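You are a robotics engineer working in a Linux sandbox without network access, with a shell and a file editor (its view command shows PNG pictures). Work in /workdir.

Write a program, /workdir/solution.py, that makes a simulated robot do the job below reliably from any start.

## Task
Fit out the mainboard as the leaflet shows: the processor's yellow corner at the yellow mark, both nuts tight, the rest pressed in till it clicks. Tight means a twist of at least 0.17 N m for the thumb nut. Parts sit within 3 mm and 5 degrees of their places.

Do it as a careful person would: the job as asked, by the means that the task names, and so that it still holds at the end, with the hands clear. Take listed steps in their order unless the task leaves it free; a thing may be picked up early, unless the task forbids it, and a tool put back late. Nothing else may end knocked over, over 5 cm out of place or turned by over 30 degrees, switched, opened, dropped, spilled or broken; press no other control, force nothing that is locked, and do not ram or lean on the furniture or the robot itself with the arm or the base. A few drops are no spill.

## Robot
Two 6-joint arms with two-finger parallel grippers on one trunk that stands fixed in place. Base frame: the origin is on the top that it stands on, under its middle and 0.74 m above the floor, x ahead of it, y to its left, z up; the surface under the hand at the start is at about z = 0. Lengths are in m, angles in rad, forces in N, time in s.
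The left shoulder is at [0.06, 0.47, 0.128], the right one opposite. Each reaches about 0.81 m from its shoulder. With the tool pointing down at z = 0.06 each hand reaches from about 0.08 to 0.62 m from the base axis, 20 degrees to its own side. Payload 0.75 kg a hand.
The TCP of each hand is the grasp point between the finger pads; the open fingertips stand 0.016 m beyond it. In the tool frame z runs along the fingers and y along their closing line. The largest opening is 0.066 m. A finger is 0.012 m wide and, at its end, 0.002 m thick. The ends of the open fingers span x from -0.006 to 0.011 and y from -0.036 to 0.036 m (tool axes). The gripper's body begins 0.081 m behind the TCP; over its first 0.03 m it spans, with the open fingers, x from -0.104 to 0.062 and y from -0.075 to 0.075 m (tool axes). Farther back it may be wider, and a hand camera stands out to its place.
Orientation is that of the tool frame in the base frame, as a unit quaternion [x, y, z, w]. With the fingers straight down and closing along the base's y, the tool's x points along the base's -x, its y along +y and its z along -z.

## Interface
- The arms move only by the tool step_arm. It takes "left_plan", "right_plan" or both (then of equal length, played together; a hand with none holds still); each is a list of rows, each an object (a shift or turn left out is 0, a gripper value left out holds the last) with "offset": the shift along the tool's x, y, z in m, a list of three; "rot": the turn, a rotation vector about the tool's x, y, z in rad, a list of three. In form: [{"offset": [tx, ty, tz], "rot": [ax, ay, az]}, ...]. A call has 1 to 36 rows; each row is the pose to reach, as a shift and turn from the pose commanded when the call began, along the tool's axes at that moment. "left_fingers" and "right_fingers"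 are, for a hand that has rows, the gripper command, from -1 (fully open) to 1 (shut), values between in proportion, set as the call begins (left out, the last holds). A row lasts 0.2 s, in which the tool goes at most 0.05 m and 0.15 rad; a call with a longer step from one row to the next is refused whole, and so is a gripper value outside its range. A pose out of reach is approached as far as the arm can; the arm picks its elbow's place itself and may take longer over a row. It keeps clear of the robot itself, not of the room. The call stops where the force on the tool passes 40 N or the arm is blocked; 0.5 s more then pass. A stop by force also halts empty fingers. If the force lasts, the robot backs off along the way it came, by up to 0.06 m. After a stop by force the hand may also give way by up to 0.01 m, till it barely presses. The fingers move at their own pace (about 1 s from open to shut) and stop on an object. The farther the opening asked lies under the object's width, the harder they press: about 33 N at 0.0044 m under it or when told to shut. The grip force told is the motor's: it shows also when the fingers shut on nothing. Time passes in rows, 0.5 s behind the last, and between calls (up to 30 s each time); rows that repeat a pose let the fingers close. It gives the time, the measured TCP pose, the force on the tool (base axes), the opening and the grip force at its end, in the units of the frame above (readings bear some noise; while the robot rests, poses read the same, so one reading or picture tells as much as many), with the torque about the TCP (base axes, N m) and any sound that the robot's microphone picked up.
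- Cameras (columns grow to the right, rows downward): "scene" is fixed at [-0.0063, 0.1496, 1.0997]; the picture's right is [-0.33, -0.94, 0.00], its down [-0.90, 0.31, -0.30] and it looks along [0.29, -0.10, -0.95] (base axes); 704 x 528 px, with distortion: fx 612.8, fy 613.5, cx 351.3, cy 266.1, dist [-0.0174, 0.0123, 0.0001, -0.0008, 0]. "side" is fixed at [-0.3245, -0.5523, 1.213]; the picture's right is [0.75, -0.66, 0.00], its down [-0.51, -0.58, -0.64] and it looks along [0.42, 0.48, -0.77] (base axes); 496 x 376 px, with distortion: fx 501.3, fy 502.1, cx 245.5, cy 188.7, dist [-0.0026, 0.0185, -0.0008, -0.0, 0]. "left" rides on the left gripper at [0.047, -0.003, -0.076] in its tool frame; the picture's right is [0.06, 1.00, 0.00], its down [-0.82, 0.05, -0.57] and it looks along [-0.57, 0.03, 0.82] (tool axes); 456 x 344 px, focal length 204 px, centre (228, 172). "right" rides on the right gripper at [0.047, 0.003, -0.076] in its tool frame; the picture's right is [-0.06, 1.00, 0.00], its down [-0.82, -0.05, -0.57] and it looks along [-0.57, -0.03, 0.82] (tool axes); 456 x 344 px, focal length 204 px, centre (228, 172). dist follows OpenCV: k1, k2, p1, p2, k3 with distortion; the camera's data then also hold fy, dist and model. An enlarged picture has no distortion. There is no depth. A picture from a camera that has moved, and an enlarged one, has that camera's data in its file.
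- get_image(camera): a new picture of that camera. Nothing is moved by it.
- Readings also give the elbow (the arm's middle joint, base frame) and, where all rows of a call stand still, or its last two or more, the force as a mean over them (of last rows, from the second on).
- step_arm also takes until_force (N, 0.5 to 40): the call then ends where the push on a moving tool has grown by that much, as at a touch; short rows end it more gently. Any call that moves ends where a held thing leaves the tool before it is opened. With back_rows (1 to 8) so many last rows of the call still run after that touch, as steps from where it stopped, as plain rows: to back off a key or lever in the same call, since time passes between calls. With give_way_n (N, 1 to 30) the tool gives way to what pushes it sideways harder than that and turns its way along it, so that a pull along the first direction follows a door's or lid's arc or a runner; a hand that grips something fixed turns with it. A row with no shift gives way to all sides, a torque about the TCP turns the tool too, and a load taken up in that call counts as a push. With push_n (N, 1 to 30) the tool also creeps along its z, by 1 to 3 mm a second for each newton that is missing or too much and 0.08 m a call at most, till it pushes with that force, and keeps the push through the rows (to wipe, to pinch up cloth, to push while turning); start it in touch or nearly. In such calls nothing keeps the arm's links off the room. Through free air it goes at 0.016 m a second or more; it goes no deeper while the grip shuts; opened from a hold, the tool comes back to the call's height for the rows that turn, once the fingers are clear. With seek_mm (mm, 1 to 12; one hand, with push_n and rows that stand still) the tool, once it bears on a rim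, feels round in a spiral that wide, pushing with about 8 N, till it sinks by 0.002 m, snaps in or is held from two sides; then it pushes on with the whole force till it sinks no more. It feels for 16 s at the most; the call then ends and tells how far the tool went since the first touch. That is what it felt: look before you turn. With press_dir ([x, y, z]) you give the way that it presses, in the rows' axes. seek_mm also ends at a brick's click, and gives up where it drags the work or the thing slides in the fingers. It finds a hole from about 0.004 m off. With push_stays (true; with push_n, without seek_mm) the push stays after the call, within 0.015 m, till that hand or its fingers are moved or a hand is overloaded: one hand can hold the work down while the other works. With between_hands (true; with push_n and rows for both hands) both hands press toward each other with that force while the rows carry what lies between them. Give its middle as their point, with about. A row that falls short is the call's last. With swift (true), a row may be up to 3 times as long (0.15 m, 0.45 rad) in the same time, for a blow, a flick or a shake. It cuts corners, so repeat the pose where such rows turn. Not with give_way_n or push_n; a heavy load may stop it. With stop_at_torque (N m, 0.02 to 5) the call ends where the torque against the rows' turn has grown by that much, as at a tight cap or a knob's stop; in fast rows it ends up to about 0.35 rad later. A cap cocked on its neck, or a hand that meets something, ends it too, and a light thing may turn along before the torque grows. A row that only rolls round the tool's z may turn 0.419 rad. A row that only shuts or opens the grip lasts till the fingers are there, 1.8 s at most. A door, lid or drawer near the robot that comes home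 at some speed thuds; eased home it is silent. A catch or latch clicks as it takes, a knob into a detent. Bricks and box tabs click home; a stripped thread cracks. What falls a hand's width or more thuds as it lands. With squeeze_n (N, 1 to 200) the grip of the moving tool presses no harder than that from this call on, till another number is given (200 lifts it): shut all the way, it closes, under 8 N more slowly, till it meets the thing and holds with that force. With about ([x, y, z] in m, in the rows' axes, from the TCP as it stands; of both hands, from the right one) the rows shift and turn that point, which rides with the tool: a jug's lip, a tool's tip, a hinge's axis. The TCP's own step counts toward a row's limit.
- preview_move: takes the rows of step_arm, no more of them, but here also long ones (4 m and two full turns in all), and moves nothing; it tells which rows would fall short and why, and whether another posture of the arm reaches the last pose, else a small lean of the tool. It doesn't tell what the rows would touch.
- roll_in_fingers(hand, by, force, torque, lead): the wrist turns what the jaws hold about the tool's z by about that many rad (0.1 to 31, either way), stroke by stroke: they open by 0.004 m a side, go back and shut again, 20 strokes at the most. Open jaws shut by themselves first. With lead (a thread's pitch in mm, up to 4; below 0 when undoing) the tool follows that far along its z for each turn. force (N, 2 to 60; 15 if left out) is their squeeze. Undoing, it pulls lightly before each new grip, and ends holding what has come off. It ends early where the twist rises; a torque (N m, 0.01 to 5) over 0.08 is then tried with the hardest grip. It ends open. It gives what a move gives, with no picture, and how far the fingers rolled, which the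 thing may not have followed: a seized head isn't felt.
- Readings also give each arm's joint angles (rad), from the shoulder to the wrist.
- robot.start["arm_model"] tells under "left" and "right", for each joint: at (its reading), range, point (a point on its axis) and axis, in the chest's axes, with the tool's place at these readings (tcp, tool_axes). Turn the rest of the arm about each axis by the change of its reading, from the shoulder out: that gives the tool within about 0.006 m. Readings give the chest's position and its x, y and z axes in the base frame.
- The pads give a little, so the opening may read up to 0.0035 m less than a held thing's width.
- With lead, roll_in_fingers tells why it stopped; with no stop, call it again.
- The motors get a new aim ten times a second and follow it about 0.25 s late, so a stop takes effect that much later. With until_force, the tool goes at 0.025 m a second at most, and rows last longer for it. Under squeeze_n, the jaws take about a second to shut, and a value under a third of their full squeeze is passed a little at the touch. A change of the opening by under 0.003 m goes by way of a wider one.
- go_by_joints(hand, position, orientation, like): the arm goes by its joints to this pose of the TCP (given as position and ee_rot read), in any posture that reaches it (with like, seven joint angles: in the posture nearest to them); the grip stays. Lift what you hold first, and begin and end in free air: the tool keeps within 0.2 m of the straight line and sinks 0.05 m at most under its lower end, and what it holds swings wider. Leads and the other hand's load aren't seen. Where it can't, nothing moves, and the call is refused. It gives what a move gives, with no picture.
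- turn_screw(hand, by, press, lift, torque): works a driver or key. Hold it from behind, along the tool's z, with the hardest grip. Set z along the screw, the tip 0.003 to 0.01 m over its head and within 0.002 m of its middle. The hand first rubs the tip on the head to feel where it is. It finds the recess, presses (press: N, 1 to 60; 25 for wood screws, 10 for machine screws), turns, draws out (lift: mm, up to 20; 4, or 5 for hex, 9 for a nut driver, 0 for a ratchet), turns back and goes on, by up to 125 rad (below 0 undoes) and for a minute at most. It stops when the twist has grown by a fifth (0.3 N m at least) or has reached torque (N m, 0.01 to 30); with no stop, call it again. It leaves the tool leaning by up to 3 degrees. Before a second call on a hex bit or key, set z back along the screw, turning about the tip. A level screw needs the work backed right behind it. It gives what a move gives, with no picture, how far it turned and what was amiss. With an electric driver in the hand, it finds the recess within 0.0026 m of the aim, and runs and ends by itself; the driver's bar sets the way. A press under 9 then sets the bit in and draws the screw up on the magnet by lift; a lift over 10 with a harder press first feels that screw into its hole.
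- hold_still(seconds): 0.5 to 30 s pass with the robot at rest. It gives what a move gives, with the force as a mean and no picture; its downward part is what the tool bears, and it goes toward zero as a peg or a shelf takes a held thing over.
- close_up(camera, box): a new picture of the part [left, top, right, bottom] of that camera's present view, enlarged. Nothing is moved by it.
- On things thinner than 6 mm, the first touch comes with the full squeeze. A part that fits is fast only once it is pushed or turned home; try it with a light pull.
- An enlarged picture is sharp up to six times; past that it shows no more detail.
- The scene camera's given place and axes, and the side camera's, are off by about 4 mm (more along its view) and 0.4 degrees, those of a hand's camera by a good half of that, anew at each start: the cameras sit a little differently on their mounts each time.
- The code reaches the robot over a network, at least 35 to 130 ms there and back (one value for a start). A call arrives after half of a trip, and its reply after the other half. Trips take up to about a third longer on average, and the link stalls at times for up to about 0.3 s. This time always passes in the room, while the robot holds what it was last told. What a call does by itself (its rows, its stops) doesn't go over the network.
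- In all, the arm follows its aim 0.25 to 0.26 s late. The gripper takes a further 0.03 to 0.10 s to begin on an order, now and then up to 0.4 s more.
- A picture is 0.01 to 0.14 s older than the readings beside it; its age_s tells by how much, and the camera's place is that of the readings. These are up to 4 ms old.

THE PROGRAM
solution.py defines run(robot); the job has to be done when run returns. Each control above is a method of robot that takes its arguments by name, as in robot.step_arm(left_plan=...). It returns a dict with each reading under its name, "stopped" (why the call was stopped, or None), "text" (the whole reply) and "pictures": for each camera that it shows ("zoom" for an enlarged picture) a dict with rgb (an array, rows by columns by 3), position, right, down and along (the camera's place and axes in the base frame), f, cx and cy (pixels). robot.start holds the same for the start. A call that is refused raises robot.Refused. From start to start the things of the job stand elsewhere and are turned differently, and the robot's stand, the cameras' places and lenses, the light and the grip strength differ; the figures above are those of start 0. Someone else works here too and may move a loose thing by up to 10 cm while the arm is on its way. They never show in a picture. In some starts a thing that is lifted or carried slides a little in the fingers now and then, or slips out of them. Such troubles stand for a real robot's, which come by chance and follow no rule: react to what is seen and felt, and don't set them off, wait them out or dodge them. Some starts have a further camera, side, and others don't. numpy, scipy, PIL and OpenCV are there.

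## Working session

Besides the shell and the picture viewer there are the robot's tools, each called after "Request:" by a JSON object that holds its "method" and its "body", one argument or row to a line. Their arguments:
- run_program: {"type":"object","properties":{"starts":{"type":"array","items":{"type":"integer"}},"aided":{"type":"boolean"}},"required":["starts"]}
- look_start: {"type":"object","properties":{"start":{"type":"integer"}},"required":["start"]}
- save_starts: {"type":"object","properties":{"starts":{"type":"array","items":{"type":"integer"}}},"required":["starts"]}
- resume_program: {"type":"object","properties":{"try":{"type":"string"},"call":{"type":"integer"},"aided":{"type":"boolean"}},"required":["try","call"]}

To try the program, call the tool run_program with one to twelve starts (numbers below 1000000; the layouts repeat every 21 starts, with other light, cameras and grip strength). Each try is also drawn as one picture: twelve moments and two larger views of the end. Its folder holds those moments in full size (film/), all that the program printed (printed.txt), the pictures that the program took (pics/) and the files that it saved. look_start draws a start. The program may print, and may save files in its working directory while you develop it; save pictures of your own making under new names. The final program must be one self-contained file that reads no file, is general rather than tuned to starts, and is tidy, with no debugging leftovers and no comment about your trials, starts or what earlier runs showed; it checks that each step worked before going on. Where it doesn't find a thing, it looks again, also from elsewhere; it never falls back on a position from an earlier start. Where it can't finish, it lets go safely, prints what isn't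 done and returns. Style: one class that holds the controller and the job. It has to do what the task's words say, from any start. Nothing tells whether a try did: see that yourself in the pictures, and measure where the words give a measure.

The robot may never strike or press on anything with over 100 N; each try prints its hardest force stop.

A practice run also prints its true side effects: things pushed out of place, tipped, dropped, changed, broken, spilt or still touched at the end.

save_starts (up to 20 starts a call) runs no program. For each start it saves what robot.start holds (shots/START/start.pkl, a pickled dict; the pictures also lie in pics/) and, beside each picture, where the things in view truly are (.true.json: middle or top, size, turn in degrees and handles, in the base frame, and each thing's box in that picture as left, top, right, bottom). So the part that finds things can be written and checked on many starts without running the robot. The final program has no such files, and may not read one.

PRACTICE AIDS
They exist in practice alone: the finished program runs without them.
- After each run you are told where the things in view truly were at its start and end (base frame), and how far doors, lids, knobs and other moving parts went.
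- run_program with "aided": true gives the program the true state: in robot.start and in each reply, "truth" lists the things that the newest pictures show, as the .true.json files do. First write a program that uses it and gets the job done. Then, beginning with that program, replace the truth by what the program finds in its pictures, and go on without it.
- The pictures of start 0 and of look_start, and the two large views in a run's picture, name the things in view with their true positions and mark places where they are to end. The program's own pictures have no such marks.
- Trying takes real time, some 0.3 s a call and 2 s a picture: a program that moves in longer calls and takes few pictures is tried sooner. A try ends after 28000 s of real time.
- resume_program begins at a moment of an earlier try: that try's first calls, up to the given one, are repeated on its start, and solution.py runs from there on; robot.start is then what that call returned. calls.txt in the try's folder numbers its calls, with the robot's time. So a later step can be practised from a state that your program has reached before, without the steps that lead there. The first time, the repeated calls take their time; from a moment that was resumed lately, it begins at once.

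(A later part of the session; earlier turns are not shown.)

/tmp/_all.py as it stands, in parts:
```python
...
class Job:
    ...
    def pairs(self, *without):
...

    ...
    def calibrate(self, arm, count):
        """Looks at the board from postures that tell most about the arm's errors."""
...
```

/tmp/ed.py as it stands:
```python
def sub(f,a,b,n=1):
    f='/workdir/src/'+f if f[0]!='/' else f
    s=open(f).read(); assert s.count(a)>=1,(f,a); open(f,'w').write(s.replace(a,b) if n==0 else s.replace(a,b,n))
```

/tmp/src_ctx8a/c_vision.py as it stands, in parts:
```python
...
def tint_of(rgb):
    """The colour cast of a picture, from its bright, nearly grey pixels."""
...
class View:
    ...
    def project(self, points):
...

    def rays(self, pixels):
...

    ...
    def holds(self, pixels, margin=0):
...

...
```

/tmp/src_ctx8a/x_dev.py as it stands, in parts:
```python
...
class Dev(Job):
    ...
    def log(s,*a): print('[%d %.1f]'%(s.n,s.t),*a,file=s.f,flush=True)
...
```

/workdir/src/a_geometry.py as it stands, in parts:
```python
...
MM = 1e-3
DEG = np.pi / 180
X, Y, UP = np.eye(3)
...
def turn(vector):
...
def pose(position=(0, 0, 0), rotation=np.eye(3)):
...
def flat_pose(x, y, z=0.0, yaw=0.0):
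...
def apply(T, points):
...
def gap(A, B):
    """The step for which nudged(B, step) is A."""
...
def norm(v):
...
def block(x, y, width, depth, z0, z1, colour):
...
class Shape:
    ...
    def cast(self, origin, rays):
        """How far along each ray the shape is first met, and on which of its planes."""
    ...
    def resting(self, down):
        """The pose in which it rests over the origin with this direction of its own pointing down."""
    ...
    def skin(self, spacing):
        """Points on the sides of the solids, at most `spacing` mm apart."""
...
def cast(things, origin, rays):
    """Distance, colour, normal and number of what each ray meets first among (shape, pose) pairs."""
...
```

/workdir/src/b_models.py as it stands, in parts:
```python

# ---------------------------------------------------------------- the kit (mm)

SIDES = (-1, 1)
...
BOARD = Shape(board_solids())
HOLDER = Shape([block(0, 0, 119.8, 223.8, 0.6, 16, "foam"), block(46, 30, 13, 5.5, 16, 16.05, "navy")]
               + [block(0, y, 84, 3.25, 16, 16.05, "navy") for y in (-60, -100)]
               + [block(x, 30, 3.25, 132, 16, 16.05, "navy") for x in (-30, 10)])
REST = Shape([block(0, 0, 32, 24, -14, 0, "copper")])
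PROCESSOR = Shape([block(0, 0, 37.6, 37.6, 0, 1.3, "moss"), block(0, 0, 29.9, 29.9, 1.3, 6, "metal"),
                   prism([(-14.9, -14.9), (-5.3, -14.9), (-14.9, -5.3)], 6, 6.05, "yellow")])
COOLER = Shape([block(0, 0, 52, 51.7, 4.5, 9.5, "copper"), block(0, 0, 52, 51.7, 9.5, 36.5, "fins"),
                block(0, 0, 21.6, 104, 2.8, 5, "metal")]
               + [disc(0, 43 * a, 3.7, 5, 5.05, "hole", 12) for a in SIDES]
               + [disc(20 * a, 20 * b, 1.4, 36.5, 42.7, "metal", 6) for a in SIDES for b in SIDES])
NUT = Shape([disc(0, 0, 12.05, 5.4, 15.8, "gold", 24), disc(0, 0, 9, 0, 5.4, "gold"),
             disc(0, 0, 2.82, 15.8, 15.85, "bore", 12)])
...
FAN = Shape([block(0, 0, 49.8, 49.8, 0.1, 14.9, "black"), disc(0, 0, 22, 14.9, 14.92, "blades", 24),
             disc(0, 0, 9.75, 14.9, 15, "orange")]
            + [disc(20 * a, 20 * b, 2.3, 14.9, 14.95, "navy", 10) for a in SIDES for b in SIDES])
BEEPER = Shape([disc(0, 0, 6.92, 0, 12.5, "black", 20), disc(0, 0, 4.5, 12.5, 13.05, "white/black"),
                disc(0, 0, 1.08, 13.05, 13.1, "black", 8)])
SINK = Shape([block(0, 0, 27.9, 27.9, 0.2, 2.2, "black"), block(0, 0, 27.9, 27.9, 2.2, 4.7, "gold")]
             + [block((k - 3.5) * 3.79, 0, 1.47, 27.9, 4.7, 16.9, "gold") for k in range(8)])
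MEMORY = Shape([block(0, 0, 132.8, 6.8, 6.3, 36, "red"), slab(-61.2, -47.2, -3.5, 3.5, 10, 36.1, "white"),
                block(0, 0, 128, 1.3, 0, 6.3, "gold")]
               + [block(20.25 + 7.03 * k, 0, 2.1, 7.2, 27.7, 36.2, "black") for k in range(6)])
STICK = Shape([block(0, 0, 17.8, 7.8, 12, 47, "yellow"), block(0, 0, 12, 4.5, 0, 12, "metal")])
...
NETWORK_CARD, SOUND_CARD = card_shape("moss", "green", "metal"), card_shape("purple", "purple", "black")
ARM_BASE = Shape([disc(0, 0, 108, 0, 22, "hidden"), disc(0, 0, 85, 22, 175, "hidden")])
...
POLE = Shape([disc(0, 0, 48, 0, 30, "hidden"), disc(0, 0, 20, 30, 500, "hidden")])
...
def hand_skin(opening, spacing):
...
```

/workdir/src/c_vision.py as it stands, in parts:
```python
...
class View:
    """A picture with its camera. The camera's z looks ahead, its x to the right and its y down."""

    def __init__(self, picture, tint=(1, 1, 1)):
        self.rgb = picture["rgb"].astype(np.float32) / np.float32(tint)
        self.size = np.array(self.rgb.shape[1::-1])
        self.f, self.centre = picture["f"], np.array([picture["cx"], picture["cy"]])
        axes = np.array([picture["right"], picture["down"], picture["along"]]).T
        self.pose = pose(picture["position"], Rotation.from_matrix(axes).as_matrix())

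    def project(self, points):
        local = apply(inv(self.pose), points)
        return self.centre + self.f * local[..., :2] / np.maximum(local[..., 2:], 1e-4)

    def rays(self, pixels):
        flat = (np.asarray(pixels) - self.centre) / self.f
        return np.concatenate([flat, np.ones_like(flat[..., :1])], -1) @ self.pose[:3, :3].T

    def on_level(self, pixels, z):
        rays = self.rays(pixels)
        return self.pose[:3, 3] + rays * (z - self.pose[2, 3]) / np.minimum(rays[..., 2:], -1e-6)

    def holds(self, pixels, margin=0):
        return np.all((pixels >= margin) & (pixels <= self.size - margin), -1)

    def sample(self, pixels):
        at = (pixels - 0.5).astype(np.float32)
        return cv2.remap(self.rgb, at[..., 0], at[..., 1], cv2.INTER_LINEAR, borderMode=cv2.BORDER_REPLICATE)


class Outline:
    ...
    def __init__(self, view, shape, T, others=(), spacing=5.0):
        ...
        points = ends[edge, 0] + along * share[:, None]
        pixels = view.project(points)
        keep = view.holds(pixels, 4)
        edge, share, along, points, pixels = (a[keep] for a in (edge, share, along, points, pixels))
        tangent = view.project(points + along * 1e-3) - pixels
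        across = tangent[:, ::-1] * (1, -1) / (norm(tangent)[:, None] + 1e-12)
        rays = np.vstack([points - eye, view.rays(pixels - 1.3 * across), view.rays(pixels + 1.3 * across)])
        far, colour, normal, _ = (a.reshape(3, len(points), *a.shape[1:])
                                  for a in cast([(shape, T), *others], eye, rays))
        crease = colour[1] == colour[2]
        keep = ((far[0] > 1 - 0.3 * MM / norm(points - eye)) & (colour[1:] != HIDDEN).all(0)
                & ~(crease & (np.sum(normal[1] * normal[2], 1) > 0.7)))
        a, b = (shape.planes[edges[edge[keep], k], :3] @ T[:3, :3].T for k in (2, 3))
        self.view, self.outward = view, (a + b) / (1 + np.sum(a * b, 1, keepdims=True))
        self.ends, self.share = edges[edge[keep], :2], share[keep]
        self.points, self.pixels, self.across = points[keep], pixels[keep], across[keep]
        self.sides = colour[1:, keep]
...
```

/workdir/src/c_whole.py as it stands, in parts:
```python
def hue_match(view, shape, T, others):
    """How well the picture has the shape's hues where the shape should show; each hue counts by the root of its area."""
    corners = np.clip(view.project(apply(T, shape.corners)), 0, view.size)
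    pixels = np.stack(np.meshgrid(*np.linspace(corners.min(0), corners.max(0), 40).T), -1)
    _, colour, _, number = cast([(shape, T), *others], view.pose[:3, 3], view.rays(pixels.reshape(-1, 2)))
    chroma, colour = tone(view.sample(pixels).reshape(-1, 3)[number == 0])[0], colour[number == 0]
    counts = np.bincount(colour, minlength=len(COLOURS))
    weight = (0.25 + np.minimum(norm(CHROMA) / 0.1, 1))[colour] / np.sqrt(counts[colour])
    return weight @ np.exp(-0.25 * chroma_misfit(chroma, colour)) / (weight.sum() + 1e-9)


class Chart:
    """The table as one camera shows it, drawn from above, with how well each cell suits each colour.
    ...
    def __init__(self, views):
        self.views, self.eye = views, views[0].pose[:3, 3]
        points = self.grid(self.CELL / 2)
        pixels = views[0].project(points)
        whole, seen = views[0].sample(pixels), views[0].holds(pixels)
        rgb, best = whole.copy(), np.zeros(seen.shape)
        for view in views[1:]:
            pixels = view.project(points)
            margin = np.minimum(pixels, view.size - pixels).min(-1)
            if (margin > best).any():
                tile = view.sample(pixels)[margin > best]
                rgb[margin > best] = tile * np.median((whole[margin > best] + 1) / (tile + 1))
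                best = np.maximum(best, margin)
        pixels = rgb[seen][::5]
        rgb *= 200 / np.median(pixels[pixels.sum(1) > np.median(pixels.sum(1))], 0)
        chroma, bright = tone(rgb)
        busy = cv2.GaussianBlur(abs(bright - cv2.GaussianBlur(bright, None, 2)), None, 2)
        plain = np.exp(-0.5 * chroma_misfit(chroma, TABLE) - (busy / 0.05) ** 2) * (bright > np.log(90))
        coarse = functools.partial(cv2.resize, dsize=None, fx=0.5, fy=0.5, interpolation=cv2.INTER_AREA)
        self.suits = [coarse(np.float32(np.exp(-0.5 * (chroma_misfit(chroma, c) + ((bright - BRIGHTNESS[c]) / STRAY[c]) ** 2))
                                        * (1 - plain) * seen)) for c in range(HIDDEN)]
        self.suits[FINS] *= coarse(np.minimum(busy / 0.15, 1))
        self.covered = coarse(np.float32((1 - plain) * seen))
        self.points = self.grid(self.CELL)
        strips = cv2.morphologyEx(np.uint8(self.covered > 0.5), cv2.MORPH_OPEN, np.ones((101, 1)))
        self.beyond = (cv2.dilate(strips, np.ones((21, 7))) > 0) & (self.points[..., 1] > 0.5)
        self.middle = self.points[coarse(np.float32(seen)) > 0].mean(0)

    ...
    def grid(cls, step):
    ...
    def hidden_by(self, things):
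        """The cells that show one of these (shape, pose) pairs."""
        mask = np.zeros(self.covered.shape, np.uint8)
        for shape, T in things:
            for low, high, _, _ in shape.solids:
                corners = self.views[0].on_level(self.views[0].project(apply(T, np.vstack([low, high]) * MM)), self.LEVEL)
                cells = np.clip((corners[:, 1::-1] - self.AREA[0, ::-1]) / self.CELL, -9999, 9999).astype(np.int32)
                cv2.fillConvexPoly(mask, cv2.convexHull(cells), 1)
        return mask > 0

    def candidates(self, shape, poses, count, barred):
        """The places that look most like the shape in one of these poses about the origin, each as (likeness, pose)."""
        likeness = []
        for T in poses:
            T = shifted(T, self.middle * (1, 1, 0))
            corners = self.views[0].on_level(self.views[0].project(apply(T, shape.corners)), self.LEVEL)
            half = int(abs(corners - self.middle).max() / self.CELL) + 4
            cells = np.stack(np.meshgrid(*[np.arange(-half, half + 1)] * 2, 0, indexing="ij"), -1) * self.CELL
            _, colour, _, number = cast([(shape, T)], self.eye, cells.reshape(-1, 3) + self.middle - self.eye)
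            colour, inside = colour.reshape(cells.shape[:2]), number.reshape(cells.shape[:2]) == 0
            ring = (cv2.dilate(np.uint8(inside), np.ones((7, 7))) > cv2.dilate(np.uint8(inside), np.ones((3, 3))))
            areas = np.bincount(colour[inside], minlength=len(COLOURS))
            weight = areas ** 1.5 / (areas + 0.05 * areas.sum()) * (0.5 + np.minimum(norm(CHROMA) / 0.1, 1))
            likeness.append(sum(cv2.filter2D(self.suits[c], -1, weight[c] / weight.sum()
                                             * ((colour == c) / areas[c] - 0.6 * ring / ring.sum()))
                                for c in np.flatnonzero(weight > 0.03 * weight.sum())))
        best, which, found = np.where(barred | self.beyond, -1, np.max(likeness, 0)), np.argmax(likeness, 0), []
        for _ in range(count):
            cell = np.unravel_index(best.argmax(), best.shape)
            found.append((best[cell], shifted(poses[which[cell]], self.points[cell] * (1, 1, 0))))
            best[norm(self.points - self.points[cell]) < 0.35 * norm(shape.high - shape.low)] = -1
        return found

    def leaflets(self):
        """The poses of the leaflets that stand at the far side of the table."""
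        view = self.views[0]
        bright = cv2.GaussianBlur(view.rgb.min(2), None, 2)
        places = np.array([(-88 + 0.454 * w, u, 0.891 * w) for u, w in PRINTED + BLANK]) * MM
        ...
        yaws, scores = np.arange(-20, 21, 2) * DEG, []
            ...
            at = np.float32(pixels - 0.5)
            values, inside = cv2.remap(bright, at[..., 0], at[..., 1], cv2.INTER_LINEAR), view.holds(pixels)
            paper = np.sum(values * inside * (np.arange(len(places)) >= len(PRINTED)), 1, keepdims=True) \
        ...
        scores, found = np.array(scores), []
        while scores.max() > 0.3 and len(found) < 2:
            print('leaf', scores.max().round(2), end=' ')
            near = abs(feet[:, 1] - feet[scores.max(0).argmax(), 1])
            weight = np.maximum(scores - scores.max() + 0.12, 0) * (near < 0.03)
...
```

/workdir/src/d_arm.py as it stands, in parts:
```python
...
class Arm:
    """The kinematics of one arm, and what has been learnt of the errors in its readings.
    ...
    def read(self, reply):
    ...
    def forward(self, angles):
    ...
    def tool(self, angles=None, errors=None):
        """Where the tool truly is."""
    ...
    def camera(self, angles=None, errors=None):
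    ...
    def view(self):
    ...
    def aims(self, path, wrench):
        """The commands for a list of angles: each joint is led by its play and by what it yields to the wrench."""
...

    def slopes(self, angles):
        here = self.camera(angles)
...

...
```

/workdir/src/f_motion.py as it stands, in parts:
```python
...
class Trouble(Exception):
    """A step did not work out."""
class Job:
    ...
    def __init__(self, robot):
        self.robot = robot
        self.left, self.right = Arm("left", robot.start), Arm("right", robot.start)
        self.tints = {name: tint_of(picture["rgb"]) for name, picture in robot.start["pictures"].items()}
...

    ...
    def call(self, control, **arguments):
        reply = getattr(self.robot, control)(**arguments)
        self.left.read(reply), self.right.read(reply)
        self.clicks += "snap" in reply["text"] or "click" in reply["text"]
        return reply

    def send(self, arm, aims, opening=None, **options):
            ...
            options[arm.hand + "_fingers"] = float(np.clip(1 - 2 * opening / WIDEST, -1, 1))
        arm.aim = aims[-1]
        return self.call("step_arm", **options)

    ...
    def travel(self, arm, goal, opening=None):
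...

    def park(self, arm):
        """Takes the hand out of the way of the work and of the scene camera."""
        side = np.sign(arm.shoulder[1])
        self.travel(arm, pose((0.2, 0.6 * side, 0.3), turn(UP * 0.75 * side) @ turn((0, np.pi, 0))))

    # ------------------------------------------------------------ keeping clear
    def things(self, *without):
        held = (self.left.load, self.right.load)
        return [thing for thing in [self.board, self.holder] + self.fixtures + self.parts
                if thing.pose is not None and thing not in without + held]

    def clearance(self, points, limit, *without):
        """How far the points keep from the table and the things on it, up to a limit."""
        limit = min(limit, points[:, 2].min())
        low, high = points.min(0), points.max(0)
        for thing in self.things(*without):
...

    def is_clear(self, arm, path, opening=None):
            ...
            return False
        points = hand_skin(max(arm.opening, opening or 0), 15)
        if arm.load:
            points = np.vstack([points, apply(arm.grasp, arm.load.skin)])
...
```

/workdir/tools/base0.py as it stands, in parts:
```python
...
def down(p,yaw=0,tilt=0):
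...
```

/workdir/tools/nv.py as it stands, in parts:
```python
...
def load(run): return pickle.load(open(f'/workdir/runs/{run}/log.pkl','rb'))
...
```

```bash
cd /workdir; python3 - <<'E'
exec(open('/tmp/ed.py').read())
# --- views carry their blinds
sub('c_vision.py','''    """A picture with its camera. The camera's z looks ahead, its x to the right and its y down."""

    def __init__(self, picture, tint=(1, 1, 1)):
''','''    """A picture with its camera. The camera's z looks ahead, its x to the right and its y down.

    `blinds` are the parts of the robot that stand in the picture, as (shape, pose) pairs.
    """

    def __init__(self, picture, tint=(1, 1, 1), blinds=()):
        self.blinds = list(blinds)
''')
sub('c_vision.py','cast([(shape, T), *others], eye, rays)','cast([(shape, T), *others, *view.blinds], eye, rays)')
sub('c_vision.py','''cast([(shape, T), *others], view.pose[:3, 3], view.rays(pixels.reshape(-1, 2)))''','''cast([(shape, T), *others, *view.blinds], view.pose[:3, 3], view.rays(pixels.reshape(-1, 2)))''') if False else None
sub('c_whole.py','''cast([(shape, T), *others], view.pose[:3, 3], view.rays(pixels.reshape(-1, 2)))''','''cast([(shape, T), *others, *view.blinds], view.pose[:3, 3], view.rays(pixels.reshape(-1, 2)))''')
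sub('c_vision.py','''    def sample(self, pixels):''','''    def hidden(self, pixels, things=()):
        """Which of the pixels lie outside the picture, or show the robot or one of these (shape, pose) pairs."""
        mask = np.zeros(self.size[::-1], np.uint8)
        for shape, T in [*things, *self.blinds]:
            for low, high, _, _ in shape.solids:
                corners = np.clip(self.project(apply(T, np.vstack([low, high]) * MM)), -30000, 30000)
                cv2.fillConvexPoly(mask, cv2.convexHull(corners.astype(np.int32)), 1)
        at = np.clip(pixels, 0, self.size - 1).astype(int)
        return (mask[at[..., 1], at[..., 0]] > 0) | ~self.holds(pixels)

    def sample(self, pixels):''')
s=open('src/c_whole.py').read(); a=s.index('        mask = np.zeros(self.covered'); b=s.index('    def candidates')
s=s[:a]+'''        return self.views[0].hidden(self.views[0].project(self.points), things)

    def clutter(self, things):
        """For each cell, how far it is to the nearest thing on the table that is none of these (shape, pose) pairs."""
        known = cv2.dilate(np.uint8(self.hidden_by(things) | self.beyond), np.ones((9, 9)))
        rest = cv2.morphologyEx(np.uint8(self.covered > 0.5) & (1 - known), cv2.MORPH_OPEN, np.ones((4, 4)))
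        return cv2.distanceTransform(1 - rest, cv2.DIST_L2, 5) * self.CELL

'''+s[b:]
open('src/c_whole.py','w').write(s)
sub('c_whole.py','''The cells that show one of these (shape, pose) pairs.''','''The cells that are out of sight or show one of these (shape, pose) pairs.''')
sub('c_whole.py','''whole, seen = views[0].sample(pixels), views[0].holds(pixels)''','''whole, seen = views[0].sample(pixels), ~views[0].hidden(pixels)''')
sub('c_whole.py','''cv2.INTER_LINEAR), view.holds(pixels)''','''cv2.INTER_LINEAR), ~view.hidden(pixels)''')
sub('c_whole.py','''            print('leaf', scores.max().round(2), end=' ')
''','')
sub('c_whole.py','scores.max() > 0.3 and','scores.max() > 0.42 and')
sub('b_models.py','block(0, 0, 32, 24, -14, 0, "copper")','block(0, 0, 30, 30, -14, 0, "copper")')
sub('d_arm.py','''    def slopes(self, angles):''','''    def fouls_base(self, angles, opening):
        """Whether the hand would come nearer to the arm's own base than the robot lets it."""
        points = apply(self.forward(angles), hand_skin(opening, 15))
        allowed = np.interp(points[:, 2], (0.02, 0.05, 0.1, 0.2, 0.25), (0.127, 0.119, 0.103, 0.103, 0.05))
        return np.any(norm(points[:, :2] - self.shoulder[:2]) < allowed)

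    def slopes(self, angles):''')
E
cat > src/e_parts.py <<'E'


# ---------------------------------------------------------------- things and the ways to hold them

TIP = np.array([1.75, 0, 16]) * MM
WIDEST = 66 * MM
SURE = 0.13

Grasp = collections.namedtuple("Grasp", "tool width cost")


class Thing:
    def __init__(self, shape, T=None):
        self.shape, self.pose = shape, T


class Part(Thing):
    """A part of the kit. Its seat on the board is x, y, z (mm) and yaw (degrees); it fits in `turns` equal turns.

    `rim` is the height over the seat at which a part rests that has missed it, and `force` is what makes it click.
    `grasps` serve to put it in, `spare` ones to move it about, and `thumbs` to press on its top.
    `slots` are its places in the foam holder, and `needs` names the part that has to be in before it.
    """

    def __init__(self, name, shape, seat, turns, grasps, spare, rim, force=0, thumbs=(), slots=(), needs=None):
        super().__init__(shape)
        self.name, self.needs, self.rim, self.force = name, needs, rim * MM, force
        self.grasps, self.spare, self.thumbs = grasps, spare, thumbs
        self.seats = [flat_pose(*np.array(seat[:3]) * MM, (seat[3] + 360 * k / turns) * DEG) for k in range(turns)]
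        self.slots = [flat_pose(0, 0, 0, a) @ flat_pose(*np.array(slot[:3]) * MM, slot[3] * DEG + b)
                      for slot in slots for a in (0, np.pi) for b in (0, np.pi)[:3 - turns]]
        self.faces = [shape.resting(down) for down in (-UP, Y, -Y, X, -X, UP)]
        self.rests = self.faces[1:3] if slots else self.faces[:1]
        if shape is PROCESSOR:
            self.rests = [pose(-REST.low * UP)]
        if shape in (NETWORK_CARD, SOUND_CARD):
            self.rests = [shape.resting(side * Y + lean * UP) for side in SIDES for lean in (-0.4, 0, 0.4)]
        self.skin = shape.skin(8)
        self.surroundings = np.array(list(itertools.product(*zip(shape.low - 12 * MM, shape.high + 12 * MM))))
        self.seat, self.merit, self.decoys, self.clicked, self.done = None, 0, [], False, False

    def look_alikes(self):
        """The steps about its middle that leave its outline much the same."""
        size = self.shape.high - self.shape.low
        quarters = 4 // len(self.seats) if abs(size[0] - size[1]) < MM else 2 // len(self.seats)
        turns = [turn(UP * k * 2 * np.pi / len(self.seats) / quarters) for k in range(1, quarters)]
        if abs(self.pose[2, 2]) < 0.7:
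            turns += [turn(X * np.pi), turn(Y * np.pi)]
        return [pose(self.shape.middle - R @ self.shape.middle, R) for R in [np.eye(3)] + turns]


def pinch(place, axis, width, leans=(0, 0), out=UP):
    """The ways to put the fingertips at this place (mm) of a part, coming from `out` and leaning about the axis."""
    grasps = []
    for angle in np.arange(leans[0], leans[1] + 1, 6) * DEG:
        along = turn(axis * angle) @ -out
        for closing in (axis, -axis):
            R = np.array([np.cross(closing, along), closing, along]).T
            cost = min(abs(angle) / 0.3, 3) + norm(np.array(place[:2])) / 20
            grasps.append(Grasp(pose(np.array(place) * MM - R @ TIP, R), width * MM, cost))
    return grasps


def all_round(height, width, ways, lean=0):
    axes = [turn(UP * np.pi * k / ways) @ X for k in range(ways)]
    return [grasp for axis in axes for grasp in pinch((0, 0, height), axis, width, (-lean, lean))]


def flatways(places, depth, height):
    """The ways to take a flat part across its height when it lies on either face."""
    return [grasp for x in places for side in SIDES
            for grasp in pinch((x, -depth * side, height / 2), UP, height, (-30, 30), side * Y)]


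def kit():
    """The parts in the order of the leaflet."""
    nut = dict(turns=12, grasps=all_round(10.5, 24, 6, 12), spare=all_round(10.5, 24, 6, 180), rim=17.5, needs="cooler")
    memory = dict(turns=1, grasps=[grasp for x in (0, -15, 15) for grasp in pinch((x, 0, 20), Y, 6.7, (-42, 42))],
                  spare=flatways((-44, -22, 0, 22, 44), 1.6, 36), rim=6.2, force=32,
                  thumbs=pinch((0, 0, 36), X, 66, (-6, 6)), slots=[(-30, 30, 10, 90), (10, 30, 10, 90)])
    card = dict(turns=1, grasps=[grasp for x in (0, 12, -12) for grasp in pinch((x, 0, 27), Y, 8, (-42, 42))],
                spare=flatways((-32, -16, 0, 16, 32), 5, 50), rim=6.2, force=34,
                thumbs=pinch((0, 0, 50), X, 66, (-6, 6)), slots=[(0, -60, 10, 0), (0, -100, 10, 0)])
    sink = ([grasp for y in (0, -7, 7) for grasp in pinch((0, y, 11.5), X, 27.9, (-42, 42))]
            + [grasp for x in (-9, 9) for grasp in pinch((x, 0, 11.5), Y, 27.9, (-12, 12))])
    stick = pinch((0, 0, 30), Y, 7.2, (-42, 42)) + pinch((0, 0, 30), X, 17, (-54, 54))
    return [
        Part("processor", PROCESSOR, (-22, 22, 23, 0), 1, pinch((0, 0, 2.8), Y, 30, (-6, 6)), all_round(2.8, 30, 2, 12), 2.7),
        Part("cooler", COOLER, (-22, 22, 29, 0), 2, all_round(22, 52, 2, 30), all_round(22, 52, 2, 180), 19.5,
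             needs="processor"),
        Part("first nut", NUT, (-22, 65, 34, 0), **nut),
        Part("second nut", NUT, (-22, -21, 34, 0), **nut),
        Part("beeper", BEEPER, (21, -30, 22.5, 0), 12, all_round(4, 13.6, 6, 18), all_round(6, 13.6, 6, 180), 4.7, 18,
             all_round(13, 4, 6)),
        Part("fan", FAN, (-22, 22, 65.5, 0), 4, all_round(4, 49.8, 2, 18), all_round(7, 49.8, 2, 180), 6, 26,
             all_round(15, 46, 2), needs="cooler"),
        Part("first memory module", MEMORY, (45, 18, 20.7, 90), **memory),
        Part("second memory module", MEMORY, (75, 18, 20.7, 90), **memory),
        Part("network card", NETWORK_CARD, (-36, -48, 20.7, 0), **card),
        Part("sound card", SOUND_CARD, (-36, -76, 20.7, 0), **card),
        Part("heat sink", SINK, (37, -69, 20.2, 0), 2, sink, all_round(8, 27.9, 2, 180), 1.6, 22, pinch((0, 0, 17), Y, 16)),
        Part("boot stick", STICK, (73, -68, 22.5, 0), 2, stick, pinch((0, 0, 30), X, 17, (-180, 180)), 10.5, 30,
             pinch((0, 0, 47), X, 9, (-6, 6)), [(46, 30, 5, 0)]),
    ]
E
python3 - <<'E'
exec(open('/tmp/ed.py').read())
f='f_motion.py'
s=open('/workdir/src/'+f).read(); a=s.index('        self.left, self.right = Arm'); b=s.index('    # ---------',a)
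s=s[:a]+'''        self.arms = self.left, self.right = Arm("left", robot.start), Arm("right", robot.start)
        self.tints = {name: tint_of(picture["rgb"]) for name, picture in robot.start["pictures"].items()}
        self.board, self.holder, self.rest, self.parts = Thing(BOARD), Thing(HOLDER), Thing(REST), kit()
        self.cooler = self.parts[1]
        self.fixtures = [Thing(POLE, np.eye(4))] + [Thing(ARM_BASE, flat_pose(*arm.shoulder[:2])) for arm in self.arms]
        self.clutter = np.ones(Chart.grid(Chart.CELL).shape[:2])
        self.clicks, self.setbacks, self.random = 0, 0, np.random.RandomState(0)

'''+s[b:]
open('/workdir/src/'+f,'w').write(s)
sub(f,'''        reply = getattr(self.robot, control)(**arguments)
        self.left.read(reply), self.right.read(reply)
        self.clicks += "snap" in reply["text"] or "click" in reply["text"]
        return reply
''','''        """Uses one of the robot's controls and takes in its readings and sounds."""
        try:
            reply = getattr(self.robot, control)(**arguments)
        except self.robot.Refused as refusal:
            raise Trouble(f"the robot refused a call ({refusal})") from None
        for arm in self.arms:
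            if arm.hand + "_position" in reply:
                arm.read(reply)
        sounds = " ".join(line for line in reply["text"].splitlines() if "heard" in line)
        self.clicks += "snap" in sounds or "click" in sounds
        if "pop" in sounds:
            for part in self.parts:
                part.clicked = False
        return reply
''')
sub(f,'''        arm.aim = aims[-1]
        return self.call("step_arm", **options)''','''        reply = self.call("step_arm", **options)
        arm.aim = aims[-1]
        return reply''')
sub(f,'''    def park(self, arm):
        """Takes the hand out of the way of the work and of the scene camera."""
        side = np.sign(arm.shoulder[1])
        self.travel(arm, pose((0.2, 0.6 * side, 0.3), turn(UP * 0.75 * side) @ turn((0, np.pi, 0))))
''','''    def park(self, arm, swung=0.75):
        """Takes the hand out of the way of the work and of the scene camera."""
        goal = flat_pose(*arm.shoulder[:2], 0.3, swung * np.sign(arm.shoulder[1])) @ pose(X * 0.19, turn(Y * np.pi))
        if norm(gap(goal, arm.tool())[:3]) > 0.05:
            self.travel(arm, goal)

    def employ(self, arm):
        """Makes ready to work with one arm alone."""
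        self.park(self.right if arm is self.left else self.left)
        if not arm.calibrated:
            self.calibrate(arm)
''')
sub(f,'''        return [thing for thing in [self.board, self.holder] + self.fixtures + self.parts
                if thing.pose is not None and thing not in without + held]
''','''        return [thing for thing in [self.board, self.holder, self.rest] + self.fixtures + self.parts
                if thing.pose is not None and thing not in without + held]

    def scenery(self, *without):
        """All that may hide or lie behind a thing in a picture, as (shape, pose) pairs."""
        return ([(thing.shape, thing.pose) for thing in self.things(*without)]
                + [(arm.load.shape, arm.tool() @ arm.grasp) for arm in self.arms if arm.load and arm.load not in without])
''')
sub(f,'''        limit = min(limit, points[:, 2].min())
''','''        cells = np.clip((points[:, :2] - Chart.AREA[0]) // Chart.CELL, 0, np.array(self.clutter.shape) - 1).astype(int)
        aside = np.hypot(self.clutter[cells[:, 0], cells[:, 1]], np.maximum(points[:, 2] - 0.04, 0)) - 2 * MM
        limit = min(limit, points[:, 2].min(), aside.min())
''')
sub(f,'''        """How far the points keep from the table and the things on it, up to a limit."""''','''        """How far the points keep from the table, the known things and the other clutter on it, up to a limit."""''')
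sub(f,'''        points = hand_skin(max(arm.opening, opening or 0), 15)
''','''        opening = max(arm.opening, opening or 0)
        if not arm.fouls_base(path[0], opening) and any(arm.fouls_base(angles, opening) for angles in path[1:-1:2]):
            return False
        points = hand_skin(opening, 15)
''')
E
grep -n "heard" runs/035_start12/log.txt | head -3; python3 - <<'E'
import pickle
L=pickle.load(open('/workdir/runs/035_start12/log.pkl','rb'))
print([c[-1] for c in L['calls'] if 'heard' in c[-1]][0][-600:])
E
```

```text
136:[371 573.2]   reply step_arm None | heard: snap
158:[406 617.9]   reply step_arm None | heard: snap
189:[475 704.1]   reply step_arm None | heard: snap
eft_grip_force: 25.0
left_joint angles: [0.866, 0.529, 0.0, 1.438, -0.061, 1.22, -0.208]
left_elbow: [0.191, 0.3159, 0.3569]
right_position: [0.1937, -0.6, 0.3022]
right_ee_rot: [0.356, 0.934, -0.022, 0.011]
right_force: [0.3, -0.7, 0.5]
right_torque: [0.02, 0.0, 0.02]
right_opening: 0.066
right_grip_force: 0.1
right_joint angles: [-0.735, -0.555, 0.0, 1.831, -0.035, 1.831, -0.016]
right_elbow: [-0.0201, -0.3982, 0.4141]
left joints allow a turn about the tool's z of: [2.793, -3.142]
chest position: [-0.0, 0.0, 0.1279]
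chest axes: [[1.0, 0.0, 0.0], [0.0, 1.0, 0.0], [0.0, 0.0, 1.0]]
heard: snap
```

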